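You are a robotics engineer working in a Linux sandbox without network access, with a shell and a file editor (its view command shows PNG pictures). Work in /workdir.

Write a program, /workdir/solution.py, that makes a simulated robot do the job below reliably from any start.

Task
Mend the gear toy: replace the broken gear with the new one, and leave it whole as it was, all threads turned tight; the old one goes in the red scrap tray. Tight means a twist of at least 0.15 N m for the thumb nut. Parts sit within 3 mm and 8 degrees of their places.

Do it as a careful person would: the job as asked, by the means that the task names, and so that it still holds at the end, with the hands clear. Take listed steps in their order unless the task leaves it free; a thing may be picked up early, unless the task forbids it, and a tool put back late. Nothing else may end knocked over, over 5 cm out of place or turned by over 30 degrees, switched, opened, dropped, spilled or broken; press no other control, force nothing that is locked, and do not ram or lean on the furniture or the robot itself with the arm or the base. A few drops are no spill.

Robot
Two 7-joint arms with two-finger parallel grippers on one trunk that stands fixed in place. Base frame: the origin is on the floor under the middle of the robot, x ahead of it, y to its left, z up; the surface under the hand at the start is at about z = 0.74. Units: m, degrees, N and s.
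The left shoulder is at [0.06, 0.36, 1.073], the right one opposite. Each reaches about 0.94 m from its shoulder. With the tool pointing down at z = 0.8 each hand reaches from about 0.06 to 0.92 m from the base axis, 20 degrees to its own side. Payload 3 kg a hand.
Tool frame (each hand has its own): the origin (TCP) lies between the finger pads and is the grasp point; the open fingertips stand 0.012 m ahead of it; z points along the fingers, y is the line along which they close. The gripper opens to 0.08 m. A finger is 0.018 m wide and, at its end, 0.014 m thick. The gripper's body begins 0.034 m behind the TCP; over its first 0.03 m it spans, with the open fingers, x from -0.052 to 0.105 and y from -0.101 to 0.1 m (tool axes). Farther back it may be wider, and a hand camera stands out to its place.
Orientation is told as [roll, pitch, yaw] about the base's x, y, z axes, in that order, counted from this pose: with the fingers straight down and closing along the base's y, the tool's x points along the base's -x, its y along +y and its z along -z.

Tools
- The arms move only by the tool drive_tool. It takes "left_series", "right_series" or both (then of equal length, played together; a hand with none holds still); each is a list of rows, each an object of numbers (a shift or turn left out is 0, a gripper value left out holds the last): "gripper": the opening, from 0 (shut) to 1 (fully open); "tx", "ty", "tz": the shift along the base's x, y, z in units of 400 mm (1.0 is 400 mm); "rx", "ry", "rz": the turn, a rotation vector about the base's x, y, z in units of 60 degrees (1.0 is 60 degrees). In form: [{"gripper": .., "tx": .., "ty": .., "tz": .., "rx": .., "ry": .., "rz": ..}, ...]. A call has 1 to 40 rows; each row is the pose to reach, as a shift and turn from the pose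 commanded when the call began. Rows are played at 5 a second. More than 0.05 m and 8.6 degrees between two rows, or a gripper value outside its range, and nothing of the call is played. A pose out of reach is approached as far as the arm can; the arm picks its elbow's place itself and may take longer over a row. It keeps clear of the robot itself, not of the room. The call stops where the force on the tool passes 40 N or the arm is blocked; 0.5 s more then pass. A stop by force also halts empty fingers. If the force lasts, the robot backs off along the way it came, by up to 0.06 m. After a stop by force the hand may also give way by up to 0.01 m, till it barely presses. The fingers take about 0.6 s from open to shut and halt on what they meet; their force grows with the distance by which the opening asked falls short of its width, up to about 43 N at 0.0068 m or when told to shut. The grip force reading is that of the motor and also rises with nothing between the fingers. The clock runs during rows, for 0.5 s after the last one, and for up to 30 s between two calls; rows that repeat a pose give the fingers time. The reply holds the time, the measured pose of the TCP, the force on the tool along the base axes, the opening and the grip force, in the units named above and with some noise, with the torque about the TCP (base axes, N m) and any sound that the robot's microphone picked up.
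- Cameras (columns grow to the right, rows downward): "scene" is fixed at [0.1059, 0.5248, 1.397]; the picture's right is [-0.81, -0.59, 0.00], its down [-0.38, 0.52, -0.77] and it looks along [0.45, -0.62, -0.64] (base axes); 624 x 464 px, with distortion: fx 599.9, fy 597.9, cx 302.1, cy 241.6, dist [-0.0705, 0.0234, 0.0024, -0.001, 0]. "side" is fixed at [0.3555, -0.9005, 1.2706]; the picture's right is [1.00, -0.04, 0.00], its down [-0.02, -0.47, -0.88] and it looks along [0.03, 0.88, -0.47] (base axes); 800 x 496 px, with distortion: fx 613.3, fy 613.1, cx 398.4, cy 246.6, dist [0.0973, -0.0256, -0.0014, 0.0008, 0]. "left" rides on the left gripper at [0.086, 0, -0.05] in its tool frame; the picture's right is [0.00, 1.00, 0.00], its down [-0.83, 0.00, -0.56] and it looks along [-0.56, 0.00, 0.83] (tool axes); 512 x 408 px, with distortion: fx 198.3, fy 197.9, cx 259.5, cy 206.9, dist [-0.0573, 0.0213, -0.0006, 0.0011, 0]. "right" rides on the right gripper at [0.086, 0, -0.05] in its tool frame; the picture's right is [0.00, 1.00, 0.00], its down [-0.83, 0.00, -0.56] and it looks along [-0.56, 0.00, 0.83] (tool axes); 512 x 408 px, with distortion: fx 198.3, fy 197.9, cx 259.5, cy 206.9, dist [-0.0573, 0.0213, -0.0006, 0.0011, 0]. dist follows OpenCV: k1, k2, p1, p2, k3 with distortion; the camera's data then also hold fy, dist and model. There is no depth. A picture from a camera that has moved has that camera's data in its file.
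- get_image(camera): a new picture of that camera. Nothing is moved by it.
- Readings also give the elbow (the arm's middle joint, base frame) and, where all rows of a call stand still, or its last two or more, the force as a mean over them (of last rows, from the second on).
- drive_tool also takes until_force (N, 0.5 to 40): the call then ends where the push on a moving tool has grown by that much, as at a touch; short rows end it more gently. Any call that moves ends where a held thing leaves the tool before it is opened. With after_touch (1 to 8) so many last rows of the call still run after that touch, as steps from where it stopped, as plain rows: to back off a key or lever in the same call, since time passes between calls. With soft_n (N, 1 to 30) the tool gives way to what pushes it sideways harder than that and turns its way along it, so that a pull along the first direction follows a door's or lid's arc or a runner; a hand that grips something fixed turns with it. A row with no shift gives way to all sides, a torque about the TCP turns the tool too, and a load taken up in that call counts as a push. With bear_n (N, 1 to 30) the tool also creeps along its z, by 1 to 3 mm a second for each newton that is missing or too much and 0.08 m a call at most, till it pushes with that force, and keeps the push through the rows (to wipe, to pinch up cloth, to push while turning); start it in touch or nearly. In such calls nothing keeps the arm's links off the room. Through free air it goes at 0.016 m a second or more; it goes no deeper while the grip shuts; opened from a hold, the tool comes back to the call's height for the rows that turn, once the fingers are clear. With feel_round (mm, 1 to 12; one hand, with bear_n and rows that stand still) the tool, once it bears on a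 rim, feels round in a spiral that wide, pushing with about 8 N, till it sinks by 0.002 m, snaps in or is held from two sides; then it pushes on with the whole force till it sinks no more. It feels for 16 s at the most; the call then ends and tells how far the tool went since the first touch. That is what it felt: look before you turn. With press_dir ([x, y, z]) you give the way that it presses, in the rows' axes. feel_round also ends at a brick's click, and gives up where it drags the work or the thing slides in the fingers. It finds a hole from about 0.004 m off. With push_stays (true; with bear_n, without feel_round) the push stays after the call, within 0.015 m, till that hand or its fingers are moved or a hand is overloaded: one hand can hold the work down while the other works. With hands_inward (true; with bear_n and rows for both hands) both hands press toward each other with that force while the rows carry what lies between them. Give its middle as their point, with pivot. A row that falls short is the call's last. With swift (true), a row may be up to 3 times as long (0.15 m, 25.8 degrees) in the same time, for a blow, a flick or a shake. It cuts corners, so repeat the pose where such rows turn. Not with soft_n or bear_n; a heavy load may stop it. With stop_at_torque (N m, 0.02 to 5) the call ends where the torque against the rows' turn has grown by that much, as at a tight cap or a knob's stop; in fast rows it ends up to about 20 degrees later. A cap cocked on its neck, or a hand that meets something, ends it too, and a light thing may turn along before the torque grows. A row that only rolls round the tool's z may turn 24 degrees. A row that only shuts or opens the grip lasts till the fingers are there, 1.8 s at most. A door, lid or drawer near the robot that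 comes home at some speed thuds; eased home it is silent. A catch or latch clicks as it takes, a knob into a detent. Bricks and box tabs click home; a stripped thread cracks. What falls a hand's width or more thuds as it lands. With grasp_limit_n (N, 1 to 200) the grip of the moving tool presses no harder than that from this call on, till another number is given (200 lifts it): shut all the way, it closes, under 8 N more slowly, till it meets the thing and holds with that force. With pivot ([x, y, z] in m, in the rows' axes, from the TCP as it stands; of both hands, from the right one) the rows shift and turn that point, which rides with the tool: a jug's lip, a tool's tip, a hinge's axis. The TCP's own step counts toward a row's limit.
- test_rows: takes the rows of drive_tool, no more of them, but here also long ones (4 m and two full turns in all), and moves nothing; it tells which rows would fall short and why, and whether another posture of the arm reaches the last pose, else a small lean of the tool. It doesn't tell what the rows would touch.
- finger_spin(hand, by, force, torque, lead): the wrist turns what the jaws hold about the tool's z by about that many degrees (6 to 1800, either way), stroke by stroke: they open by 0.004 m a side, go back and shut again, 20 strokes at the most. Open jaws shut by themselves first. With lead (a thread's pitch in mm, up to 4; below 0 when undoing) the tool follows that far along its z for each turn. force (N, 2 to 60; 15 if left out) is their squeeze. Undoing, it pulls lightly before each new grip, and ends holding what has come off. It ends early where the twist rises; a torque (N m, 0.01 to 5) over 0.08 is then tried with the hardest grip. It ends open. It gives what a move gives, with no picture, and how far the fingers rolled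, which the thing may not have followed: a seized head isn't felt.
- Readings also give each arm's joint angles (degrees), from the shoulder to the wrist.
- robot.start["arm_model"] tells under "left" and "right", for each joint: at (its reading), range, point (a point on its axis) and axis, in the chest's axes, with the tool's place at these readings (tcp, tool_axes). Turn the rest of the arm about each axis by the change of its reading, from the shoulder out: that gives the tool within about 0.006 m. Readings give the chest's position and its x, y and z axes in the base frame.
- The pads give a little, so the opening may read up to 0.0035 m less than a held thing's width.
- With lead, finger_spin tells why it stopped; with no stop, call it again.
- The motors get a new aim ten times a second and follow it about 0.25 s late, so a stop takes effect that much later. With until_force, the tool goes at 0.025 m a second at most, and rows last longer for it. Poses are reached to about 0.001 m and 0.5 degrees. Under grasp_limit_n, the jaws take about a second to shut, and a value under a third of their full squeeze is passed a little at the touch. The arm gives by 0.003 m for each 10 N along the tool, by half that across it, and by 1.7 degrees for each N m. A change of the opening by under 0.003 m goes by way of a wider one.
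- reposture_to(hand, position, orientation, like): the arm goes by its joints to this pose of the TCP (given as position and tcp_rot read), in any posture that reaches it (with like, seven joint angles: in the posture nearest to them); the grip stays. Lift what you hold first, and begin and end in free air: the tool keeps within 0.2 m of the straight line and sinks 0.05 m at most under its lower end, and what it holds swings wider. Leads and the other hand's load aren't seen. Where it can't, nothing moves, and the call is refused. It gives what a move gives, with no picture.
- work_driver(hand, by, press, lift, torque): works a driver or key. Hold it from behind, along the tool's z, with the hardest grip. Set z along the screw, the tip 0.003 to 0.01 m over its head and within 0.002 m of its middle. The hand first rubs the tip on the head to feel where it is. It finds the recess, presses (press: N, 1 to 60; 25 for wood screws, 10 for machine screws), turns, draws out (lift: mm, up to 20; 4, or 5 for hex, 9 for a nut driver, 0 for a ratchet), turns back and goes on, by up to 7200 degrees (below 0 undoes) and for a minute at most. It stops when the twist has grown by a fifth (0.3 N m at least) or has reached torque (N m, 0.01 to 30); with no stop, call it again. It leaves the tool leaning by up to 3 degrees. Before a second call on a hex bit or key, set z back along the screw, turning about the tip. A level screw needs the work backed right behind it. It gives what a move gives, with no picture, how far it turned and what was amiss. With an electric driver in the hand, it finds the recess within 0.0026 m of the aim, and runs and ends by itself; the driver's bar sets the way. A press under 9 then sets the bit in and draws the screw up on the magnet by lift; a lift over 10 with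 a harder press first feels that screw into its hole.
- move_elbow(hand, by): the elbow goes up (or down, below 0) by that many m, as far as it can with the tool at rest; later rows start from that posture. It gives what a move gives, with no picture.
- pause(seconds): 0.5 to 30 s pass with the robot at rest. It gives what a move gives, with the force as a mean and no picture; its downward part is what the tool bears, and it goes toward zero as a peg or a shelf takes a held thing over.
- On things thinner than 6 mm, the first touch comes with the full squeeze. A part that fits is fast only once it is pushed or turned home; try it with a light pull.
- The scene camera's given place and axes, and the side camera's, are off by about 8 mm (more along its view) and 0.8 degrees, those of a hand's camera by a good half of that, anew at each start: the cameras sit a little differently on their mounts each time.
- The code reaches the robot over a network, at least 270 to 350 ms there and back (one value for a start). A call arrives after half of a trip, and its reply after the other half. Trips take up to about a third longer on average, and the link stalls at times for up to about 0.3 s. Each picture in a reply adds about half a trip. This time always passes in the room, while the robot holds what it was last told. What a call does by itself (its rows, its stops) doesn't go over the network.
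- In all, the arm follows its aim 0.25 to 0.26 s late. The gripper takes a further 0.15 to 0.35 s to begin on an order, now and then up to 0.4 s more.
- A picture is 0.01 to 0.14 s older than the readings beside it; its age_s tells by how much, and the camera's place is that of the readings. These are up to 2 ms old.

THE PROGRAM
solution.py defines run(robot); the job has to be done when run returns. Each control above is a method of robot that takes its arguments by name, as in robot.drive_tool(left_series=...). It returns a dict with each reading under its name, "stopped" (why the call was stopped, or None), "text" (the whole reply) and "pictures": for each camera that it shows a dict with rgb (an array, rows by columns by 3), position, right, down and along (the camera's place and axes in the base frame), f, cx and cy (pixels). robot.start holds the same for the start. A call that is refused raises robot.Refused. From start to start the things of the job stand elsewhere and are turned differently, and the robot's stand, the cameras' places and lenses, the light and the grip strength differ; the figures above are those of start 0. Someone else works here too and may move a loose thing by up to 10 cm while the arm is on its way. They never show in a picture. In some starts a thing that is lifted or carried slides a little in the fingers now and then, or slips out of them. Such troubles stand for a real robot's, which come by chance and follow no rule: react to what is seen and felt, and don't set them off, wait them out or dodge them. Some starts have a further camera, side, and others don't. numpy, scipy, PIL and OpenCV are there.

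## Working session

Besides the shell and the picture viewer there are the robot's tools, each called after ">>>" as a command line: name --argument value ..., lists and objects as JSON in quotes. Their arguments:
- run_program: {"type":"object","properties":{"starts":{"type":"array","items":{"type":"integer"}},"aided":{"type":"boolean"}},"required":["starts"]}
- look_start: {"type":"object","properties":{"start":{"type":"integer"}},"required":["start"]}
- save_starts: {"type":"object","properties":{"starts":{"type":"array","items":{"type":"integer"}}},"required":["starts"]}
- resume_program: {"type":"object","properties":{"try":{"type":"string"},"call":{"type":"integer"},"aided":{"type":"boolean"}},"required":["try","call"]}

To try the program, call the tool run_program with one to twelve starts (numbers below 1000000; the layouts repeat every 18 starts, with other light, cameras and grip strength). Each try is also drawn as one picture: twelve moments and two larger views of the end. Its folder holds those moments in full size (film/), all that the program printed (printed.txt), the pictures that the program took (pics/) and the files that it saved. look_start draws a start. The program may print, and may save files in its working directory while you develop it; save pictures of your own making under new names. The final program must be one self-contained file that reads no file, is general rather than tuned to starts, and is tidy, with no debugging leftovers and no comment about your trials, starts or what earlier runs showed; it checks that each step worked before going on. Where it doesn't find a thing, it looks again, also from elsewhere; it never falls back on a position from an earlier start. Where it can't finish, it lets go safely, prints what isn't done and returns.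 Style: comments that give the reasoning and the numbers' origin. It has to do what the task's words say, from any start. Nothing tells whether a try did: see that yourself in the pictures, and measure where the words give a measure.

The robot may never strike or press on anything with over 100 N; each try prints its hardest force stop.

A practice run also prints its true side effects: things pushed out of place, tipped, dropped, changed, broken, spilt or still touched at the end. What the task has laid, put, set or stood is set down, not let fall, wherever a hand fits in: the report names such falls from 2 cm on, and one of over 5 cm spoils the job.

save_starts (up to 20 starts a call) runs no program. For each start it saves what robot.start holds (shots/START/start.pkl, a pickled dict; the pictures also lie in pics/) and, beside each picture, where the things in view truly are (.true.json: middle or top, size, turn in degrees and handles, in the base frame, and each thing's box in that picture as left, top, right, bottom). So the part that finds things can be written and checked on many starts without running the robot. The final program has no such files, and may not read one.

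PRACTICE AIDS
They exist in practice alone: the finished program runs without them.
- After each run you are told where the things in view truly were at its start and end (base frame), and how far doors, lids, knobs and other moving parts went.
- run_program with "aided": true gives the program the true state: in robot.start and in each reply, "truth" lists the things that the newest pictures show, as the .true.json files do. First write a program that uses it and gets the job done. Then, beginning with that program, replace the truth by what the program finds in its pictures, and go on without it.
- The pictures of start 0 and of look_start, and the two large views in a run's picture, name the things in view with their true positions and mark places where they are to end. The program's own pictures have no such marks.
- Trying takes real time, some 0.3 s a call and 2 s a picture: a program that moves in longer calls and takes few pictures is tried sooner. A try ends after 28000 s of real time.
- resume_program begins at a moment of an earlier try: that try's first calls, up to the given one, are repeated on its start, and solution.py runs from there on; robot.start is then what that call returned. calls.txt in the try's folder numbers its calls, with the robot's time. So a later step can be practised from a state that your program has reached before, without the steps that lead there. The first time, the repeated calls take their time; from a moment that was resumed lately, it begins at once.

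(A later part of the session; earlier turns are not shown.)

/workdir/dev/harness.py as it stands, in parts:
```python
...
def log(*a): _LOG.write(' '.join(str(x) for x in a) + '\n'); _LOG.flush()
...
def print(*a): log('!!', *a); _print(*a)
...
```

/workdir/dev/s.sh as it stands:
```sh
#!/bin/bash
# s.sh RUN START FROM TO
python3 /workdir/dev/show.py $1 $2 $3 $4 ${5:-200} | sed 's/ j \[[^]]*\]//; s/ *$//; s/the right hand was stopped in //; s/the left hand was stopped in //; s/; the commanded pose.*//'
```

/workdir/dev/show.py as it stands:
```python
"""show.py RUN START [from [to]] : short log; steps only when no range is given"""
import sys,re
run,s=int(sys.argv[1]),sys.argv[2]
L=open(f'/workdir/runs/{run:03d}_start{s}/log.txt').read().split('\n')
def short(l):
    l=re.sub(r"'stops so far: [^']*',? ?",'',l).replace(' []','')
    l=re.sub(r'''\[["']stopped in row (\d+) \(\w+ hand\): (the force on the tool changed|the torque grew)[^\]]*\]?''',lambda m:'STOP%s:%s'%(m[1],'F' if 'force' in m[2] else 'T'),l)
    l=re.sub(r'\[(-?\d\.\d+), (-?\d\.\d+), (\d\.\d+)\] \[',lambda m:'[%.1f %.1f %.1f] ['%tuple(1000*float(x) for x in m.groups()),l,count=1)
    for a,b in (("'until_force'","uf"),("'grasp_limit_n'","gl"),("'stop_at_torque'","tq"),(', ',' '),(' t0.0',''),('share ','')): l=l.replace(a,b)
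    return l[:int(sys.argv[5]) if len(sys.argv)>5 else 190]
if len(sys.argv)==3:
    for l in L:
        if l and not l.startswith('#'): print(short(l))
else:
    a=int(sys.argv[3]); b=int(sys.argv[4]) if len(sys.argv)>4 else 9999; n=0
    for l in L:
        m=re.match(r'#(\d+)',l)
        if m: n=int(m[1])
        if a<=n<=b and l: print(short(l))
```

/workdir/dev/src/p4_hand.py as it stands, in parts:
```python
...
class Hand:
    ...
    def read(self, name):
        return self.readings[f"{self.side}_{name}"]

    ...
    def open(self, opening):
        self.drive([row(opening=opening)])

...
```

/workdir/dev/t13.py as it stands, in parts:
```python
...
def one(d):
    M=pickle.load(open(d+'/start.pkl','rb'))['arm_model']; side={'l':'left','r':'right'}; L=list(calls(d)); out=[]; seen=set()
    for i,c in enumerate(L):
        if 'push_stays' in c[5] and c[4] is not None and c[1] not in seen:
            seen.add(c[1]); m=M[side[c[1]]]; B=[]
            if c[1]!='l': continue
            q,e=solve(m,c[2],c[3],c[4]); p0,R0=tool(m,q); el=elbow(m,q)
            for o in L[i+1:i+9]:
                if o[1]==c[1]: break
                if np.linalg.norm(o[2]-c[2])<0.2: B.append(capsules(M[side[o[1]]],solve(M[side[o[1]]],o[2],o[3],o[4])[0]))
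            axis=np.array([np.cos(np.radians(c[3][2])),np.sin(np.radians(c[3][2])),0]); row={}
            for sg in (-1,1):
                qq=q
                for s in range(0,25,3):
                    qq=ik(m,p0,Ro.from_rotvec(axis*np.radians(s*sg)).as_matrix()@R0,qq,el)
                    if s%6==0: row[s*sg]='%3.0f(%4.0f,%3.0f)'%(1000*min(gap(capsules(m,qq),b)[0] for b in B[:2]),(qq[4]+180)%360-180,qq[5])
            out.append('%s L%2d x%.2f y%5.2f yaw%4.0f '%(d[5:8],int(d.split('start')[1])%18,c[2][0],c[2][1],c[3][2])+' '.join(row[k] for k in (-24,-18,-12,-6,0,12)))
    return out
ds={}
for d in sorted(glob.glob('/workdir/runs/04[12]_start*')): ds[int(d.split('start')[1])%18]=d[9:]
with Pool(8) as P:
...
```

>>> run_program --starts '[36,47,50,51,40,43,39,42,44,48,49,53]' --aided true

```text
start 36: the program ran to its end; ended at 1001 s after 438 calls; force stops 0; side effects: none; picture: runs/045_start36/film.png
truly, at the start (base frame, m): gear toy base middle [0.394, -0.068, 0.777], turned -114.0 degrees; crank gear middle [0.411, -0.029, 0.788], turned -99.0 degrees; flower gear middle [0.377, -0.106, 0.788], turned -99.0 degrees; new gear middle [0.584, -0.402, 0.758], turned -8.0 degrees; gear cover middle [0.394, -0.068, 0.795], turned -114.0 degrees; thumb nut middle [0.428, 0.009, 0.801], turned -114.0 degrees; thumb nut middle [0.359, -0.144, 0.801], turned -114.0 degrees; crank middle [0.409, -0.04, 0.819], turned -99.0 degrees; flower wheel middle [0.376, -0.108, 0.816], turned -99.0 degrees; broken gear middle [0.397, -0.069, 0.778], turned -114.0 degrees; scrap top [0.489, 0.126, 0.753], turned -89.0 degrees; red scrap tray middle [0.489, 0.126, 0.761], turned -89.0 degrees; repair board middle [0.415, -0.145, 0.744], turned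 -89.0 degrees; tennis ball middle [0.577, 0.412, 0.777], turned 65.0 degrees; gear toy leaflet middle [0.744, 0.001, 0.873], turned -79.0 degrees; white odds dish middle [0.577, 0.412, 0.751], turned -114.0 degrees
truly, at the end (base frame, m): gear toy base middle [0.395, -0.069, 0.777], turned -114.0 degrees; crank gear middle [0.412, -0.03, 0.788], turned -100.0 degrees; flower gear middle [0.378, -0.107, 0.788], turned -100.0 degrees; new gear middle [0.395, -0.069, 0.778], turned 43.0 degrees; gear cover middle [0.396, -0.068, 0.795], turned -114.0 degrees; thumb nut middle [0.429, 0.008, 0.801], turned 121.0 degrees; thumb nut middle [0.361, -0.145, 0.801], turned -129.0 degrees; crank middle [0.411, -0.041, 0.819], turned -99.0 degrees; flower wheel middle [0.377, -0.109, 0.816], turned -99.0 degrees; broken gear middle [0.489, 0.126, 0.763], turned -119.0 degrees; scrap top [0.49, 0.126, 0.753], turned -89.0 degrees; repair board middle [0.415, -0.145, 0.744], turned -89.0 degrees; red scrap tray middle [0.49, 0.126, 0.761], turned -89.0 degrees; gear toy leaflet middle [0.744, 0.001, 0.873], turned -79.0 degrees
DONE 1000.5 real 1773 cpu 71 mem 246

start 47: the program ran to its end; ended at 959 s after 421 calls; force stops 1, the hardest at 40 N; side effects: none; picture: runs/045_start47/film.png
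truly, at the start (base frame, m): gear toy base middle [0.369, -0.26, 0.777], turned -83.0 degrees; crank gear middle [0.364, -0.218, 0.788], turned -68.0 degrees; flower gear middle [0.374, -0.302, 0.788], turned -68.0 degrees; new gear middle [0.409, -0.061, 0.759], turned 70.0 degrees; gear cover middle [0.369, -0.26, 0.795], turned -83.0 degrees; thumb nut middle [0.359, -0.177, 0.801], turned -83.0 degrees; thumb nut middle [0.379, -0.343, 0.801], turned -83.0 degrees; crank middle [0.368, -0.228, 0.819], turned -68.0 degrees; flower wheel middle [0.375, -0.304, 0.816], turned -68.0 degrees; broken gear middle [0.372, -0.26, 0.778], turned -83.0 degrees; scrap top [0.523, -0.075, 0.753], turned -113.0 degrees; red scrap tray middle [0.523, -0.075, 0.761], turned -113.0 degrees; repair board middle [0.415, -0.135, 0.744], turned -92.0 degrees; gear toy leaflet middle [0.748, -0.126, 0.873], turned -90.0 degrees
truly, at the end (base frame, m): gear toy base middle [0.373, -0.257, 0.777], turned -83.0 degrees; crank gear middle [0.368, -0.215, 0.788], turned -67.0 degrees; flower gear middle [0.378, -0.298, 0.788], turned -69.0 degrees; new gear middle [0.373, -0.256, 0.778], turned -16.0 degrees; gear cover middle [0.373, -0.257, 0.795], turned -83.0 degrees; thumb nut middle [0.363, -0.173, 0.801], turned -102.0 degrees; thumb nut middle [0.383, -0.34, 0.801], turned -65.0 degrees; crank middle [0.372, -0.225, 0.819], turned -67.0 degrees; flower wheel middle [0.378, -0.3, 0.816], turned -69.0 degrees; broken gear middle [0.528, -0.075, 0.763], turned -83.0 degrees; scrap top [0.523, -0.075, 0.753], turned -113.0 degrees; repair board middle [0.415, -0.135, 0.744], turned -92.0 degrees; tennis ball middle [0.462, 0.369, 0.777], turned 94.0 degrees; red scrap tray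 middle [0.523, -0.075, 0.761], turned -113.0 degrees; white odds dish middle [0.462, 0.369, 0.751], turned -85.0 degrees; gear toy leaflet middle [0.748, -0.126, 0.873], turned -90.0 degrees
DONE 958.5 real 1768 cpu 49 mem 243

start 50: the program ran to its end; ended at 971 s after 428 calls; force stops 0; side effects: none; picture: runs/045_start50/film.png
truly, at the start (base frame, m): gear toy base middle [0.387, -0.182, 0.777], turned -81.0 degrees; crank gear middle [0.381, -0.14, 0.788], turned -66.0 degrees; flower gear middle [0.394, -0.223, 0.788], turned -66.0 degrees; new gear middle [0.558, -0.459, 0.759], turned 11.0 degrees; gear cover middle [0.387, -0.182, 0.795], turned -81.0 degrees; thumb nut middle [0.374, -0.098, 0.801], turned -81.0 degrees; thumb nut middle [0.4, -0.265, 0.801], turned -81.0 degrees; crank middle [0.385, -0.15, 0.819], turned -66.0 degrees; flower wheel middle [0.394, -0.225, 0.816], turned -66.0 degrees; broken gear middle [0.39, -0.181, 0.778], turned -81.0 degrees; scrap top [0.507, 0.068, 0.753], turned -92.0 degrees; red scrap tray middle [0.507, 0.068, 0.761], turned -92.0 degrees; gear toy leaflet middle [0.778, -0.13, 0.873], turned -100.0 degrees; repair board middle [0.419, -0.2, 0.744], turned -92.0 degrees; tennis ball middle [0.552, 0.325, 0.777], turned 84.0 degrees
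truly, at the end (base frame, m): gear toy base middle [0.389, -0.18, 0.777], turned -82.0 degrees; crank gear middle [0.383, -0.138, 0.788], turned -66.0 degrees; flower gear middle [0.395, -0.221, 0.788], turned -67.0 degrees; new gear middle [0.388, -0.18, 0.778], turned -14.0 degrees; gear cover middle [0.389, -0.18, 0.795], turned -82.0 degrees; thumb nut middle [0.377, -0.097, 0.801], turned 83.0 degrees; thumb nut middle [0.401, -0.263, 0.801], turned -67.0 degrees; crank middle [0.387, -0.148, 0.819], turned -66.0 degrees; flower wheel middle [0.395, -0.223, 0.816], turned -68.0 degrees; broken gear middle [0.511, 0.07, 0.763], turned -61.0 degrees; scrap top [0.507, 0.068, 0.753], turned -92.0 degrees; tennis ball middle [0.552, 0.325, 0.777], turned 84.0 degrees; repair board middle [0.419, -0.2, 0.744], turned -92.0 degrees; white odds dish middle [0.552, 0.325, 0.751], turned -95.0 degrees; red scrap tray middle [0.507, 0.068, 0.761], turned -92.0 degrees; folded red t-shirt middle [0.578, 0.594, 0.77], turned -89.0 degrees
DONE 970.8 real 1753 cpu 53 mem 240

start 51: the program ran to its end; ended at 956 s after 424 calls; force stops 0; side effects: none; picture: runs/045_start51/film.png
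truly, at the start (base frame, m): gear toy base middle [0.38, -0.089, 0.777], turned -90.0 degrees; crank gear middle [0.38, -0.047, 0.788], turned -75.0 degrees; flower gear middle [0.381, -0.131, 0.788], turned -75.0 degrees; new gear middle [0.494, -0.236, 0.759], turned 116.0 degrees; gear cover middle [0.38, -0.089, 0.795], turned -90.0 degrees; thumb nut middle [0.38, -0.005, 0.801], turned -90.0 degrees; thumb nut middle [0.381, -0.173, 0.801], turned -90.0 degrees; crank middle [0.383, -0.058, 0.819], turned -75.0 degrees; flower wheel middle [0.381, -0.133, 0.816], turned -75.0 degrees; broken gear middle [0.383, -0.089, 0.778], turned -90.0 degrees; scrap top [0.474, 0.161, 0.753], turned -90.0 degrees; red scrap tray middle [0.474, 0.161, 0.761], turned -90.0 degrees; gear toy leaflet middle [0.743, 0.01, 0.873], turned -87.0 degrees; repair board middle [0.396, -0.11, 0.744], turned -90.0 degrees; sample pot plant middle [0.874, -0.44, 0.851], turned -90.0 degrees; tennis ball middle [0.634, 0.42, 0.777], turned 101.0 degrees
truly, at the end (base frame, m): gear toy base middle [0.38, -0.09, 0.777], turned -90.0 degrees; crank gear middle [0.38, -0.048, 0.788], turned -76.0 degrees; flower gear middle [0.38, -0.133, 0.788], turned -74.0 degrees; new gear middle [0.38, -0.09, 0.778], turned 158.0 degrees; gear cover middle [0.38, -0.091, 0.795], turned -90.0 degrees; thumb nut middle [0.379, -0.006, 0.801], turned 47.0 degrees; thumb nut middle [0.381, -0.174, 0.801], turned -104.0 degrees; crank middle [0.383, -0.059, 0.819], turned -73.0 degrees; flower wheel middle [0.381, -0.134, 0.816], turned -74.0 degrees; broken gear middle [0.476, 0.163, 0.763], turned -89.0 degrees; scrap top [0.475, 0.161, 0.753], turned -90.0 degrees; repair board middle [0.396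, -0.11, 0.744], turned -90.0 degrees; red scrap tray middle [0.475, 0.161, 0.761], turned -90.0 degrees; gear toy leaflet middle [0.743, 0.01, 0.873], turned -87.0 degrees
DONE 955.7 real 1756 cpu 60 mem 244

start 40: the program ran to its end; ended at 962 s after 438 calls; force stops 0; side effects: none; picture: runs/045_start40/film.png
truly, at the start (base frame, m): gear toy base middle [0.454, -0.054, 0.777], turned -65.0 degrees; crank gear middle [0.436, -0.016, 0.788], turned -50.0 degrees; flower gear middle [0.472, -0.092, 0.788], turned -50.0 degrees; new gear middle [0.397, -0.242, 0.759], turned 35.0 degrees; gear cover middle [0.454, -0.054, 0.795], turned -65.0 degrees; thumb nut middle [0.419, 0.022, 0.801], turned -65.0 degrees; thumb nut middle [0.49, -0.13, 0.801], turned -65.0 degrees; crank middle [0.443, -0.024, 0.819], turned -50.0 degrees; flower wheel middle [0.473, -0.094, 0.816], turned -50.0 degrees; broken gear middle [0.457, -0.053, 0.778], turned -65.0 degrees; scrap top [0.49, 0.168, 0.753], turned -90.0 degrees; red scrap tray middle [0.49, 0.168, 0.761], turned -90.0 degrees; repair board middle [0.412, -0.102, 0.744], turned -90.0 degrees; gear toy leaflet middle [0.785, 0.014, 0.873], turned -83.0 degrees; sample pot plant middle [0.874, -0.44, 0.851], turned -90.0 degrees; tennis ball middle [0.637, 0.424, 0.777], turned 97.0 degrees
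truly, at the end (base frame, m): gear toy base middle [0.454, -0.052, 0.777], turned -65.0 degrees; crank gear middle [0.437, -0.013, 0.788], turned -51.0 degrees; flower gear middle [0.472, -0.09, 0.788], turned -50.0 degrees; new gear middle [0.454, -0.051, 0.778], turned 137.0 degrees; gear cover middle [0.454, -0.052, 0.795], turned -65.0 degrees; thumb nut middle [0.419, 0.025, 0.801], turned 70.0 degrees; thumb nut middle [0.489, -0.128, 0.801], turned -92.0 degrees; crank middle [0.444, -0.022, 0.819], turned -50.0 degrees; flower wheel middle [0.473, -0.092, 0.816], turned -50.0 degrees; broken gear middle [0.491, 0.172, 0.763], turned -59.0 degrees; scrap top [0.49, 0.168, 0.753], turned -90.0 degrees; repair board middle [0.412, -0.102, 0.744], turned -90.0 degrees; tennis ball middle [0.637, 0.424, 0.777], turned 97.0 degrees; white odds dish middle [0.637, 0.424, 0.751], turned -82.0 degrees; red scrap tray middle [0.49, 0.168, 0.761], turned -90.0 degrees; gear toy leaflet middle [0.785, 0.014, 0.873], turned -83.0 degrees
Trying again: the flower wheel has been moved.
DONE 961.7 real 1792 cpu 52 mem 245

start 43: the program ran to its end; ended at 990 s after 427 calls; force stops 0; side effects: none; picture: runs/045_start43/film.png
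truly, at the start (base frame, m): gear toy base middle [0.394, -0.071, 0.777], turned -74.0 degrees; crank gear middle [0.383, -0.031, 0.788], turned -59.0 degrees; flower gear middle [0.405, -0.112, 0.788], turned -59.0 degrees; new gear middle [0.543, -0.175, 0.759], turned -69.0 degrees; gear cover middle [0.394, -0.071, 0.795], turned -74.0 degrees; thumb nut middle [0.371, 0.01, 0.801], turned -74.0 degrees; thumb nut middle [0.417, -0.152, 0.801], turned -74.0 degrees; crank middle [0.388, -0.04, 0.819], turned -59.0 degrees; flower wheel middle [0.406, -0.113, 0.816], turned -59.0 degrees; broken gear middle [0.397, -0.07, 0.778], turned -74.0 degrees; scrap top [0.478, 0.192, 0.753], turned -89.0 degrees; red scrap tray middle [0.478, 0.192, 0.761], turned -89.0 degrees; gear toy leaflet middle [0.746, 0.038, 0.873], turned -105.0 degrees; tennis ball middle [0.593, 0.441, 0.777], turned 86.0 degrees; repair board middle [0.404, -0.08, 0.744], turned -89.0 degrees; white odds dish middle [0.593, 0.441, 0.751], turned -93.0 degrees
truly, at the end (base frame, m): gear toy base middle [0.392, -0.071, 0.777], turned -74.0 degrees; crank gear middle [0.381, -0.03, 0.788], turned -61.0 degrees; flower gear middle [0.403, -0.112, 0.788], turned -60.0 degrees; new gear middle [0.392, -0.071, 0.778], turned 38.0 degrees; gear cover middle [0.393, -0.071, 0.795], turned -75.0 degrees; thumb nut middle [0.37, 0.01, 0.801], turned 32.0 degrees; thumb nut middle [0.415, -0.152, 0.801], turned -90.0 degrees; crank middle [0.386, -0.04, 0.819], turned -59.0 degrees; flower wheel middle [0.404, -0.114, 0.816], turned -58.0 degrees; broken gear middle [0.482, 0.193, 0.763], turned -58.0 degrees; scrap top [0.479, 0.192, 0.753], turned -89.0 degrees; repair board middle [0.404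, -0.08, 0.744], turned -89.0 degrees; red scrap tray middle [0.479, 0.192, 0.761], turned -89.0 degrees; gear toy leaflet middle [0.746, 0.038, 0.873], turned -105.0 degrees
DONE 989.6 real 1816 cpu 68 mem 239

start 39: the program ran to its end; ended at 1021 s after 460 calls; force stops 0; side effects: none; picture: runs/045_start39/film.png
truly, at the start (base frame, m): gear toy base middle [0.437, -0.175, 0.777], turned -100.0 degrees; crank gear middle [0.445, -0.134, 0.788], turned -85.0 degrees; flower gear middle [0.43, -0.216, 0.788], turned -85.0 degrees; new gear middle [0.468, -0.34, 0.759], turned 55.0 degrees; gear cover middle [0.437, -0.175, 0.795], turned -100.0 degrees; thumb nut middle [0.452, -0.092, 0.801], turned -100.0 degrees; thumb nut middle [0.423, -0.258, 0.801], turned -100.0 degrees; crank middle [0.446, -0.144, 0.819], turned -85.0 degrees; flower wheel middle [0.43, -0.218, 0.816], turned -85.0 degrees; broken gear middle [0.44, -0.175, 0.778], turned -100.0 degrees; scrap top [0.531, 0.035, 0.753], turned 87.0 degrees; red scrap tray middle [0.531, 0.035, 0.761], turned 87.0 degrees; repair board middle [0.469, -0.129, 0.744], turned -89.0 degrees; gear toy leaflet middle [0.835, -0.004, 0.873], turned -79.0 degrees
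truly, at the end (base frame, m): gear toy base middle [0.44, -0.177, 0.777], turned -100.0 degrees; crank gear middle [0.447, -0.135, 0.788], turned -91.0 degrees; flower gear middle [0.432, -0.218, 0.788], turned -88.0 degrees; new gear middle [0.44, -0.177, 0.778], turned 61.0 degrees; gear cover middle [0.44, -0.177, 0.795], turned -100.0 degrees; thumb nut middle [0.454, -0.094, 0.801], turned 153.0 degrees; thumb nut middle [0.425, -0.26, 0.801], turned -12.0 degrees; crank middle [0.447, -0.146, 0.819], turned -90.0 degrees; flower wheel middle [0.432, -0.22, 0.816], turned -90.0 degrees; broken gear middle [0.536, 0.035, 0.763], turned -94.0 degrees; scrap top [0.532, 0.035, 0.753], turned 87.0 degrees; repair board middle [0.469, -0.129, 0.744], turned -89.0 degrees; red scrap tray middle [0.532, 0.035, 0.761], turned 87.0 degrees; tennis ball middle [0.726, 0.384, 0.777], turned 90.0 degrees; white odds dish middle [0.726, 0.384, 0.751], turned -89.0 degrees; gear toy leaflet middle [0.835, -0.004, 0.873], turned -79.0 degrees
DONE 1021.3 real 1897 cpu 45 mem 246

start 42: the program ran to its end; ended at 957 s after 437 calls; force stops 0; side effects: none; picture: runs/045_start42/film.png
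truly, at the start (base frame, m): gear toy base middle [0.38, -0.002, 0.777], turned -85.0 degrees; crank gear middle [0.376, 0.04, 0.788], turned -70.0 degrees; flower gear middle [0.384, -0.043, 0.788], turned -70.0 degrees; new gear middle [0.417, -0.183, 0.759], turned 124.0 degrees; gear cover middle [0.38, -0.002, 0.795], turned -85.0 degrees; thumb nut middle [0.372, 0.082, 0.801], turned -85.0 degrees; thumb nut middle [0.388, -0.085, 0.801], turned -85.0 degrees; crank middle [0.38, 0.03, 0.819], turned -70.0 degrees; flower wheel middle [0.385, -0.045, 0.816], turned -70.0 degrees; broken gear middle [0.383, -0.001, 0.778], turned -85.0 degrees; scrap top [0.533, 0.125, 0.753], turned 90.0 degrees; red scrap tray middle [0.533, 0.125, 0.761], turned 90.0 degrees; gear toy leaflet middle [0.747, 0.068, 0.873], turned -89.0 degrees; repair board middle [0.41, 0.003, 0.744], turned -90.0 degrees; sample pot plant middle [0.874, -0.34, 0.851], turned -90.0 degrees; tennis ball middle [0.569, 0.516, 0.777], turned 104.0 degrees
truly, at the end (base frame, m): gear toy base middle [0.384, 0.0, 0.777], turned -84.0 degrees; crank gear middle [0.38, 0.041, 0.788], turned -70.0 degrees; flower gear middle [0.389, -0.043, 0.788], turned -69.0 degrees; new gear middle [0.385, 0.0, 0.778], turned 140.0 degrees; gear cover middle [0.384, -0.001, 0.795], turned -84.0 degrees; thumb nut middle [0.376, 0.083, 0.801], turned -16.0 degrees; thumb nut middle [0.392, -0.084, 0.801], turned 76.0 degrees; crank middle [0.384, 0.031, 0.819], turned -69.0 degrees; flower wheel middle [0.389, -0.044, 0.816], turned -69.0 degrees; broken gear middle [0.536, 0.123, 0.763], turned -89.0 degrees; scrap top [0.533, 0.125, 0.753], turned 90.0 degrees; repair board middle [0.411, 0.003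, 0.744], turned -90.0 degrees; red scrap tray middle [0.533, 0.125, 0.761], turned 90.0 degrees; gear toy leaflet middle [0.747, 0.068, 0.873], turned -89.0 degrees; sample pot plant middle [0.874, -0.34, 0.851], turned -90.0 degrees
DONE 957.2 real 1763 cpu 58 mem 246

start 44: the program ran to its end; ended at 979 s after 440 calls; force stops 0; side effects: none; picture: runs/045_start44/film.png
truly, at the start (base frame, m): gear toy base middle [0.439, -0.078, 0.777], turned -93.0 degrees; crank gear middle [0.441, -0.036, 0.788], turned -78.0 degrees; flower gear middle [0.437, -0.12, 0.788], turned -78.0 degrees; new gear middle [0.551, -0.048, 0.759], turned 29.0 degrees; gear cover middle [0.439, -0.078, 0.795], turned -93.0 degrees; thumb nut middle [0.444, 0.006, 0.801], turned -93.0 degrees; thumb nut middle [0.435, -0.162, 0.801], turned -93.0 degrees; crank middle [0.444, -0.046, 0.819], turned -78.0 degrees; flower wheel middle [0.438, -0.122, 0.816], turned -78.0 degrees; broken gear middle [0.443, -0.078, 0.778], turned -93.0 degrees; scrap top [0.456, 0.138, 0.753], turned -46.0 degrees; red scrap tray middle [0.456, 0.138, 0.761], turned -46.0 degrees; repair board middle [0.459, 0.053, 0.744], turned -90.0 degrees; gear toy leaflet middle [0.828, 0.161, 0.873], turned -96.0 degrees
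truly, at the end (base frame, m): gear toy base middle [0.441, -0.077, 0.777], turned -92.0 degrees; crank gear middle [0.443, -0.035, 0.788], turned -81.0 degrees; flower gear middle [0.44, -0.119, 0.788], turned -81.0 degrees; new gear middle [0.442, -0.077, 0.778], turned 158.0 degrees; gear cover middle [0.441, -0.077, 0.795], turned -92.0 degrees; thumb nut middle [0.444, 0.007, 0.801], turned 134.0 degrees; thumb nut middle [0.439, -0.161, 0.801], turned 79.0 degrees; crank middle [0.445, -0.045, 0.819], turned -77.0 degrees; flower wheel middle [0.44, -0.12, 0.816], turned -77.0 degrees; broken gear middle [0.46, 0.138, 0.763], turned -74.0 degrees; scrap top [0.457, 0.138, 0.753], turned -46.0 degrees; repair board middle [0.459, 0.053, 0.744], turned -90.0 degrees; red scrap tray middle [0.457, 0.138, 0.761], turned -46.0 degrees; tennis ball middle [0.529, 0.559, 0.777], turned 98.0 degrees; white odds dish middle [0.529, 0.559, 0.751], turned -81.0 degrees; gear toy leaflet middle [0.828, 0.161, 0.873], turned -96.0 degrees
DONE 979.1 real 1865 cpu 53 mem 245

start 48: the program ran to its end; ended at 1015 s after 430 calls; force stops 0; side effects: none; picture: runs/045_start48/film.png
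truly, at the start (base frame, m): gear toy base middle [0.496, -0.085, 0.777], turned -102.0 degrees; crank gear middle [0.505, -0.044, 0.788], turned -87.0 degrees; flower gear middle [0.487, -0.126, 0.788], turned -87.0 degrees; new gear middle [0.468, -0.313, 0.759], turned -169.0 degrees; gear cover middle [0.496, -0.085, 0.795], turned -102.0 degrees; thumb nut middle [0.514, -0.003, 0.801], turned -102.0 degrees; thumb nut middle [0.478, -0.167, 0.801], turned -102.0 degrees; crank middle [0.506, -0.054, 0.819], turned -87.0 degrees; flower wheel middle [0.487, -0.128, 0.816], turned -87.0 degrees; broken gear middle [0.499, -0.085, 0.778], turned -102.0 degrees; scrap top [0.47, 0.127, 0.753], turned 178.0 degrees; gear toy leaflet middle [0.808, 0.048, 0.873], turned -85.0 degrees; red scrap tray middle [0.47, 0.127, 0.761], turned 178.0 degrees; tennis ball middle [0.769, 0.387, 0.777], turned 66.0 degrees; repair board middle [0.459, -0.047, 0.744], turned -90.0 degrees; white odds dish middle [0.769, 0.387, 0.751], turned -113.0 degrees
truly, at the end (base frame, m): gear toy base middle [0.497, -0.086, 0.777], turned -102.0 degrees; crank gear middle [0.506, -0.045, 0.788], turned -87.0 degrees; flower gear middle [0.487, -0.127, 0.788], turned -88.0 degrees; new gear middle [0.496, -0.086, 0.778], turned -103.0 degrees; gear cover middle [0.496, -0.086, 0.795], turned -103.0 degrees; thumb nut middle [0.515, -0.004, 0.801], turned 154.0 degrees; thumb nut middle [0.479, -0.168, 0.801], turned 109.0 degrees; crank middle [0.507, -0.055, 0.819], turned -85.0 degrees; flower wheel middle [0.487, -0.129, 0.816], turned -86.0 degrees; broken gear middle [0.473, 0.127, 0.763], turned -92.0 degrees; scrap top [0.47, 0.127, 0.753], turned 178.0 degrees; repair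 board middle [0.459, -0.047, 0.744], turned -90.0 degrees; red scrap tray middle [0.47, 0.127, 0.761], turned 178.0 degrees; tennis ball middle [0.769, 0.387, 0.777], turned 66.0 degrees; gear toy leaflet middle [0.808, 0.048, 0.873], turned -85.0 degrees; white odds dish middle [0.769, 0.387, 0.751], turned -113.0 degrees
Trying again: the left hand didn't get where it was sent.
DONE 1015.2 real 1833 cpu 54 mem 244

start 49: the program ran to its end; ended at 907 s after 409 calls; force stops 0; side effects: none; picture: runs/045_start49/film.png
truly, at the start (base frame, m): gear toy base middle [0.436, -0.205, 0.777], turned -81.0 degrees; crank gear middle [0.429, -0.163, 0.788], turned -66.0 degrees; flower gear middle [0.443, -0.246, 0.788], turned -66.0 degrees; new gear middle [0.594, -0.359, 0.759], turned 2.0 degrees; gear cover middle [0.436, -0.205, 0.795], turned -81.0 degrees; thumb nut middle [0.422, -0.122, 0.801], turned -81.0 degrees; thumb nut middle [0.449, -0.288, 0.801], turned -81.0 degrees; crank middle [0.434, -0.173, 0.819], turned -66.0 degrees; flower wheel middle [0.443, -0.248, 0.816], turned -66.0 degrees; broken gear middle [0.439, -0.204, 0.778], turned -81.0 degrees; scrap top [0.476, 0.023, 0.753], turned 94.0 degrees; gear toy leaflet middle [0.816, -0.05, 0.873], turned -100.0 degrees; red scrap tray middle [0.476, 0.023, 0.761], turned 94.0 degrees; repair board middle [0.465, -0.138, 0.744], turned -90.0 degrees
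truly, at the end (base frame, m): gear toy base middle [0.439, -0.204, 0.777], turned -81.0 degrees; crank gear middle [0.432, -0.162, 0.788], turned -65.0 degrees; flower gear middle [0.446, -0.245, 0.788], turned -66.0 degrees; new gear middle [0.439, -0.203, 0.778], turned 53.0 degrees; gear cover middle [0.44, -0.204, 0.795], turned -81.0 degrees; thumb nut middle [0.425, -0.121, 0.801], turned -104.0 degrees; thumb nut middle [0.452, -0.286, 0.801], turned -79.0 degrees; crank middle [0.437, -0.172, 0.819], turned -64.0 degrees; flower wheel middle [0.447, -0.247, 0.816], turned -65.0 degrees; broken gear middle [0.479, 0.026, 0.763], turned -87.0 degrees; scrap top [0.476, 0.023, 0.753], turned 94.0 degrees; repair board middle [0.465, -0.138, 0.744], turned -90.0 degrees; tennis ball middle [0.622, 0.409, 0.777], turned 91.0 degrees; red scrap tray middle [0.476, 0.023, 0.761], turned 94.0 degrees; white odds dish middle [0.622, 0.409, 0.751], turned -88.0 degrees; gear toy leaflet middle [0.816, -0.05, 0.873], turned -100.0 degrees
DONE 907.0 real 1682 cpu 52 mem 244

start 53: the program ran to its end; ended at 958 s after 438 calls; force stops 0; side effects: none; picture: runs/045_start53/film.png
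truly, at the start (base frame, m): gear toy base middle [0.434, -0.109, 0.777], turned -47.0 degrees; crank gear middle [0.406, -0.078, 0.788], turned -32.0 degrees; flower gear middle [0.463, -0.14, 0.788], turned -32.0 degrees; new gear middle [0.479, -0.273, 0.759], turned 138.0 degrees; gear cover middle [0.434, -0.109, 0.795], turned -47.0 degrees; thumb nut middle [0.377, -0.048, 0.801], turned -47.0 degrees; thumb nut middle [0.491, -0.171, 0.801], turned -47.0 degrees; crank middle [0.415, -0.084, 0.819], turned -32.0 degrees; flower wheel middle [0.465, -0.141, 0.816], turned -32.0 degrees; broken gear middle [0.437, -0.107, 0.778], turned -47.0 degrees; scrap top [0.544, 0.205, 0.753], turned -89.0 degrees; red scrap tray middle [0.544, 0.205, 0.761], turned -89.0 degrees; gear toy leaflet middle [0.782, 0.046, 0.873], turned -92.0 degrees; repair board middle [0.467, -0.066, 0.744], turned -89.0 degrees; tennis ball middle [0.744, 0.376, 0.777], turned 93.0 degrees; white odds dish middle [0.744, 0.376, 0.751], turned -86.0 degrees
truly, at the end (base frame, m): gear toy base middle [0.437, -0.108, 0.777], turned -47.0 degrees; crank gear middle [0.409, -0.077, 0.788], turned -18.0 degrees; flower gear middle [0.466, -0.139, 0.788], turned -23.0 degrees; new gear middle [0.438, -0.108, 0.778], turned -167.0 degrees; gear cover middle [0.437, -0.108, 0.795], turned -47.0 degrees; thumb nut middle [0.38, -0.047, 0.801], turned 71.0 degrees; thumb nut middle [0.495, -0.17, 0.801], turned 162.0 degrees; crank middle [0.419, -0.081, 0.819], turned -21.0 degrees; flower wheel middle [0.468, -0.14, 0.816], turned -22.0 degrees; broken gear middle [0.548, 0.208, 0.763], turned -29.0 degrees; scrap top [0.545, 0.205, 0.753], turned -89.0 degrees; repair board middle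 [0.467, -0.065, 0.744], turned -89.0 degrees; folded red t-shirt middle [0.628, 0.744, 0.77], turned -89.0 degrees; folded red t-shirt middle [0.632, 0.748, 0.75], turned -91.0 degrees; tennis ball middle [0.744, 0.376, 0.777], turned 93.0 degrees; red scrap tray middle [0.545, 0.205, 0.761], turned -89.0 degrees
DONE 957.7 real 1785 cpu 61 mem 245
```

```bash
cd /workdir; cat > dev/sumup.py <<'EOF'
import re,glob,sys,numpy as np
for d in sorted(glob.glob('/workdir/runs/%03d_start*'%int(sys.argv[1]))):
    L=open(d+'/log.txt').read().split('\n'); step=None; tw=[]; cur=None; circ={}; notes=[]; stops=0
    for l in L:
        if l.startswith('== '): step=int(l.split()[1])
        m=re.search(r' x(\d+) .* w ([\d.]+) F (\[.*?\]) Tz (\S+)',l)
        if not m: continue
        if step in (9,10):
            if "'grasp_limit_n': 200" in l: cur=[]
            elif cur is not None and m[1]=='1':
                if float(m[2])<0.03: cur.append(float(m[4]))
                else: tw.append('%d:%.2f'%(4*len(cur),np.mean(cur[-3:]))); cur=None
        if "'bear_n': 5" in l: circ[step]=circ.get(step,'')+('o' if m[1]=='16' else 'w')
        if '40 N (' in l or 'leant' in l or 'blocked' in l or 'thud' in l or 'crack' in l: notes.append(l.split()[0]+'/%d'%step+''.join(k[0] for k in ('40 N (','leant','blocked','thud','crack') if k in l))
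    print(d.split('start')[1],tw,circ,notes)
EOF
python3 dev/sumup.py 45; python3 dev/arms.py runs/045_start* | awk '{printf "%s %s %s gap%s; ", substr($1,10),$3,$5,gensub(/.*gap ([-0-9]+).*/,"\\1",1)} END{print ""}' 2>/dev/null || python3 dev/arms.py runs/045_start* | sed 's/\[[^]]*\]//g; s/045_start//' | tr '\n' ';'; python3 dev/show.py 45 48 0 9999 170 | awk '{L[NR]=$0} /^!!/{c++; if(c==1)p=NR} END{for(i=p-5;i<=p+8;i++)print L[i]}'
```

```text
36 ['24:0.26', '28:0.26'] {10: 'o'} []
39 ['32:0.27', '44:0.28'] {8: 'o', 9: 'o', 10: 'o'} []
40 ['28:0.26', '40:0.27'] {8: 'o', 9: 'o', 10: 'o'} []
42 ['64:0.28', '32:0.27'] {7: 'o', 10: 'o'} []
43 ['32:0.29', '28:0.27'] {} []
44 ['28:0.26', '52:0.31'] {8: 'oo', 9: 'o'} []
47 ['60:0.26', '32:0.27'] {9: 'o'} ['#94/34']
48 ['28:0.28', '44:0.29'] {8: 'o'} []
49 ['36:0.26', '40:0.28'] {8: 'o'} []
50 ['28:0.26', '60:0.28'] {8: 'o', 10: 'oo'} []
51 ['32:0.29', '56:0.28'] {8: 'oo'} []
53 ['44:0.26', '44:0.30'] {7: 'ow', 9: 'o', 10: 'o'} []
36 l -106 gap56; 36 r 66 gap46; 39 l -91 gap54; 39 r 80 gap49; 40 l -56 gap36; 40 r 115 gap63; 42 l -76 gap24; 42 r 95 gap49; 43 l -66 gap47; 43 r 105 gap55; 44 l -85 gap50; 44 r 87 gap49; 47 l -75 gap78; 47 r 97 gap72; 48 l -94 gap43; 48 r 78 gap49; 49 l -72 gap58; 49 r 100 gap48; 50 l -73 gap44; 50 r 99 gap62; 51 l -81 gap39; 51 r 91 gap65; 53 l -39 gap64; 53 r 133 gap47; 
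#269 pic36 left
   measure toy True 0.98 (496.3 -86.1 749.0 y-102.0) change (-0.0 -0.3 0.0 y-0.1) TRUE [0.496 -0.086] y-102.0 t0 z[0.749 0.805]
== 9 screw a thumb nut tight call 269 real 1185 cpu 46
   grip thumb nut left lean part -0 world -0 h 10 w 25 resid 0 awk 0.2
#270 643s l x14 [445.8 -103.6 846.8] [0.1 0.7 -106.3] w 0.0485 F [0.5 -0.1 0.7] Tz -0.01 j [164 -99 -87 109 -14 103]  ['left hand out of reach approached as far as the ar
!! Trying again: the left hand didn't get where it was sent.
#271 645s l x3 [445.7 -104.0 880.8] [0.2 0.8 -106.3] w 0.0409 F [0.1 0.2 0.4] Tz 0.01 j [164 -87 -90 109 -13 109]  
#272 reposture right [0.4741 -0.2612 1.0758]
#273 reposture left [0.6351 0.1533 1.063]
   grip thumb nut right lean part -0 world -0 h 10 w 25 resid 0 awk 0.0
#274 660s r x20 [373.8 -126.2 807.7] [-0.1 -0.2 -12.5] w 0.0412 F [0.0 0.3 0.2] Tz 0.01 j [11 11 22 156 62 137]  
#275 pic37 right
   measure thumb nut True 0.70 (374.6 -126.1 749.0 y17.4) change (-0.2 -0.4 0.0 y0.0) TRUE [0.375 -0.126] y64.0 t0 z[0.749 0.763]
#276 663s r x9 [375.1 -126.0 774.3] [0.0 -0.2 -12.5] w 0.0412 F [-0.3 -0.4 -0.4] Tz 0.02 j [18 18 13 154 69 134] {uf: 6} 
```

```bash
cd /workdir; dev/s.sh 45 47 88 98 200; python3 dev/arms.py runs/045_start42; sed -i "s#04\[12\]_start#045_start#; s/(-24,-18,-12,-6,0,12)/(-12,-6,0,6,12)/; s/range(0,25,3)/range(0,13,3)/; s/axis=np.array.*; row={}/axis=np.array([np.cos(np.radians(c[3][2]-8.6)),np.sin(np.radians(c[3][2]-8.6)),0]); row={}/" dev/t13.py; python3 dev/t13.py | grep .; cat > /tmp/v.py <<'EOF'
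import re,glob,numpy as np
for d in sorted(glob.glob('/workdir/runs/045_start*')):
    o=[]
    for s in 'lr':
        J=np.array([eval(m[1]) for m in (re.search(r's %s x.* j (\[.*?\])'%s,l) for l in open(d+'/log.txt')) if m])
        o.append('%s j1 %d..%d j2 %d..%d j3 %d..%d el %d'%(s,J[:,0].min(),J[:,0].max(),J[:,1].min(),J[:,1].max(),J[:,2].min(),J[:,2].max(),J[:,5].min()))
    print(d[-2:],' | '.join(o))
EOF
python3 /tmp/v.py
```

```text
#88 214s r x2 [380.0 -343.9 815.6] [0.1 0.1 72.0] w 0.0329 F [-0.2 0.0 0.0] Tz 0.01 {uf: 6}
#89 216s r x4 [379.9 -344.0 815.6] [-0.2 -0.4 72.0] w 0.0329 F [-0.1 0.0 -0.2] Tz -0.04
#90 217s r x2 [378.2 -344.3 813.4] [0.1 0.1 72.0] w 0.0329 F [0.7 0.4 -0.3] Tz -0.01 {uf: 6}
#91 218s r x2 [380.5 -344.5 812.0] [0.1 0.1 72.0] w 0.0329 F [0.0 0.8 -0.1] Tz -0.01 {uf: 6}
#92 220s r x2 [378.9 -344.4 810.5] [0.1 0.1 72.0] w 0.0329 F [-0.5 0.2 -0.4] Tz -0.01 {uf: 6}
#93 221s r x2 [378.9 -344.4 810.5] [0.1 0.1 72.0] w 0.0253 F [0.2 -0.1 0.04] Tz -0.02 {gl: 200}
#94 223s r x2 [379.0 -344.1 808.1] [-0.1 0.1 71.9] w 0.0248 F [0.4 -0.5 0.4] Tz -0.05  ['stopped in row 2 (right hand): the force on the tool passed its limit at 40 N (the
#95 224s r x1 [379.0 -344.2 808.1] [0.0 0.1 75.7] w 0.0248 F [0.4 -1.3 2.4] Tz 0.04
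#96 225s r x1 [379.4 -344.6 808.1] [0.0 0.0 80.0] w 0.0248 F [0.5 -0.8 -0.8] Tz -0.03
#97 226s r x1 [379.2 -344.6 808.1] [0.0 0.1 83.9] w 0.0248 F [-1.1 -0.3 3.8] Tz 0.06
#98 227s r x1 [379.2 -344.6 808.2] [0.0 0.2 88.0] w 0.0248 F [-0.3 0.3 0.0] Tz 0.02
045_start42 37 l yaw -76 [  41   11    0  146   80   31 -113] | gap 24 ('l6', 'ring') [  41   11    6  148   55   15 -101]
045_start42 64 r yaw 95 [  41   16    2  144   92   24 -140] | gap 49 ('ring', 'l7') [ 44   6   7 153  50   6 -67]
045 L 0 x0.41 y-0.03 yaw-106  82(  35, 54)  76(  37, 47)  63(  39, 40)  51(  42, 33)  41(  48, 26)
045 L 3 x0.45 y-0.13 yaw -91  73(  48, 50)  63(  47, 42)  54(  48, 35)  49(  49, 27)  43(  51, 19)
045 L 4 x0.44 y-0.02 yaw -56  62(  84, 32)  49(  87, 24)  36(  91, 17)  23(  98, 10)   9( 112,  3)
045 L 6 x0.38 y 0.04 yaw -76  59(  71, 45)  45(  75, 38)  32(  80, 31)  20(  87, 25)   9(  97, 19)
045 L 7 x0.38 y-0.03 yaw -66  80(  82, 35)  66(  85, 28)  52(  90, 20)  39(  97, 13)  26( 110,  7)
045 L 8 x0.44 y-0.04 yaw -85  78(  57, 49)  65(  59, 42)  53(  61, 34)  41(  65, 27)  30(  71, 20)
045 L11 x0.37 y-0.22 yaw -75  80(  48, 21)  81(  42, 14)  82(  33,  7)  83(  17,  0)  84( -16, -4)
045 L12 x0.51 y-0.04 yaw -94  72(  41, 57)  59(  42, 49)  48(  43, 42)  38(  45, 34)  30(  49, 27)
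045 L13 x0.43 y-0.16 yaw -72  62(  52, 28)  60(  49, 20)  60(  45, 13)  68(  39,  5)  80(  26, -2)
045 L14 x0.38 y-0.14 yaw -73  62(  68, 29)  54(  68, 22)  46(  68, 14)  39(  70,  6)  28(  77, -2)
045 L15 x0.38 y-0.05 yaw -81  63(  68, 43)  51(  70, 36)  39(  74, 29)  29(  79, 21)  19(  88, 15)
045 L17 x0.41 y-0.08 yaw -39  79( -50,-21)  78(  12,-19)  71(  46,-23)  65(  60,-29)  62(  65,-36)
36 l j1 -13..61 j2 -19..30 j3 -27..44 el 132 | r j1 -138..31 j2 -57..30 j3 -16..152 el 120
39 l j1 6..65 j2 -18..36 j3 -37..30 el 128 | r j1 -29..127 j2 -34..44 j3 -131..44 el 125
40 l j1 -138..55 j2 -18..68 j3 -17..103 el 116 | r j1 -132..55 j2 -58..37 j3 -53..158 el 119
42 l j1 -20..55 j2 -18..47 j3 -16..50 el 124 | r j1 -5..60 j2 -20..31 j3 -24..34 el 130
43 l j1 -123..57 j2 -32..47 j3 -20..145 el 125 | r j1 -14..147 j2 -35..48 j3 -132..20 el 123
44 l j1 -10..59 j2 -18..51 j3 -36..50 el 122 | r j1 -50..50 j2 -20..48 j3 -27..68 el 125
47 l j1 -31..69 j2 -17..45 j3 -39..41 el 125 | r j1 -148..32 j2 -46..44 j3 -15..151 el 125
48 l j1 -9..164 j2 -99..35 j3 -108..32 el 103 | r j1 -39..45 j2 -20..47 j3 -32..57 el 125
49 l j1 -10..60 j2 -18..41 j3 -26..38 el 126 | r j1 -79..29 j2 -21..48 j3 -13..79 el 123
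50 l j1 -76..65 j2 -22..58 j3 -20..71 el 120 | r j1 -59..113 j2 -32..40 j3 -130..46 el 126
51 l j1 -13..66 j2 -18..40 j3 -18..38 el 126 | r j1 -26..139 j2 -37..45 j3 -131..34 el 124
53 l j1 -134..55 j2 -19..55 j3 -13..110 el 121 | r j1 -34..50 j2 -20..43 j3 -28..57 el 126
```

```bash
cd /workdir; cat > /tmp/v.py <<'EOF'
import re,glob,numpy as np
for d in sorted(glob.glob('/workdir/runs/045_start*')):
    o={'l':[],'r':[]}; last={'l':0,'r':0}; F=[]; L=open(d+'/log.txt').read().split('\n'); z=[]
    for i,l in enumerate(L):
        m=re.search(r's ([lr]) x.* j (\[.*?\])',l)
        if m: last[m[1]]=eval(m[2])[0]
        if l.startswith('== '):
            for s in 'lr': o[s].append(last[s])
        if "'grasp_limit_n': 200" in l and ' x2 ' in L[i+1] and 'until' not in L[i+1]: F.append(round(eval(re.search(r'F (\[.*?\])',L[i+1])[1])[2]))
        if 'push_stays' in l: z.append(re.search(r', ([\d.]+)\] \[',l)[1])
    print(d[-2:],*[s+str(o[s][1:]).replace(',','') for s in 'lr' if max(map(abs,o[s]))>85],'F',F,z)
EOF
python3 /tmp/v.py;  python3 dev/show.py 45 48 235 270 120 | grep "s l x" | sed 's/ w .* j/ j/; s/{.*//' | awk 'NR%3==0'
```

```text
36 r[-28 -28 -56 -123 -124 -124 -90 -66 -66 -66 -9 -36 4] F [22, 8, 13, 18, 1, -1] ['0.8404', '0.8089']
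39 r[4 92 11 1 4 40 25 0 1 13 4 -19 11] F [12, 10, 14, 14, -1, 0] ['0.8402', '0.8089']
40 l[42 6 4 -101 -120 -120 -138 -138 -138 -11 -40 -2 -35] r[55 -41 -132 -70 -107 -59 -94 -87 -86 -67 -84 -84 -87] F [11, 12, 17, 16, -1, -1] ['0.8403', '0.8091']
42 F [12, 17, 14, 15, -1, -1] ['0.8403', '0.809']
43 l[34 10 -13 -123 -123 -123 -44 -106 -106 -11 -58 -72 -51] r[4 113 33 38 69 23 23 49 56 34 96 54 125] F [12, 13, 16, 19, 0, 0] ['0.8404', '0.8089']
44 F [17, 11, 13, 18, 0, 0] ['0.8401', '0.8089']
47 r[-38 -94 -148 -49 -110 -75 -14 -96 -41 -38 -4 -30 3] F [0, 24, 25, 18, 0, 0] ['0.8402', '0.8092']
48 l[42 10 81 74 57 99 126 86 163 2 2 16 -9] F [12, 12, 12, 14, 0, -1] ['0.8404', '0.809']
49 F [19, 16, 17, 17, 0, -1] ['0.8402', '0.8088']
50 r[-59 97 27 16 13 -15 26 0 0 -24 12 -13 18] F [20, 14, 13, 16, 0, 0] ['0.8403', '0.809']
51 r[-12 106 26 24 41 12 51 44 44 15 54 30 59] F [14, 17, 10, 15, 0, 0] ['0.8402', '0.8089']
53 l[43 -21 -6 -96 -131 -131 -44 -100 -100 -128 -128 -128 -128] F [13, 13, 15, 13, 0, 0] ['0.8401', '0.8087']
#250 601s l x9 [439.8 262.7 772.3] [0.0 0.1 -147.5] j [101 -80 -106 148 -79 110] 
#253 605s l x2 [439.0 262.5 763.0] [-0.1 -0.2 -147.2] j [102 -81 -108 147 -78 110] 
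#257 620s l x26 [418.2 -68.2 846.2] [0.2 -0.1 -102.4] j [157 -81 -96 119 -7 111]  
#261 625s l x3 [495.3 -86.6 826.7] [-0.2 1.1 -102.0] j [164 -83 -99 104 -15 110] 
#264 630s l x14 [495.8 -85.9 810.6] [0.3 1.0 -101.8] j [164 -84 -100 104 -15 109] 
#267 637s l x1 [495.7 -85.9 803.4] [0.2 0.9 -101.7] j [164 -86 -100 104 -15 108]  
```

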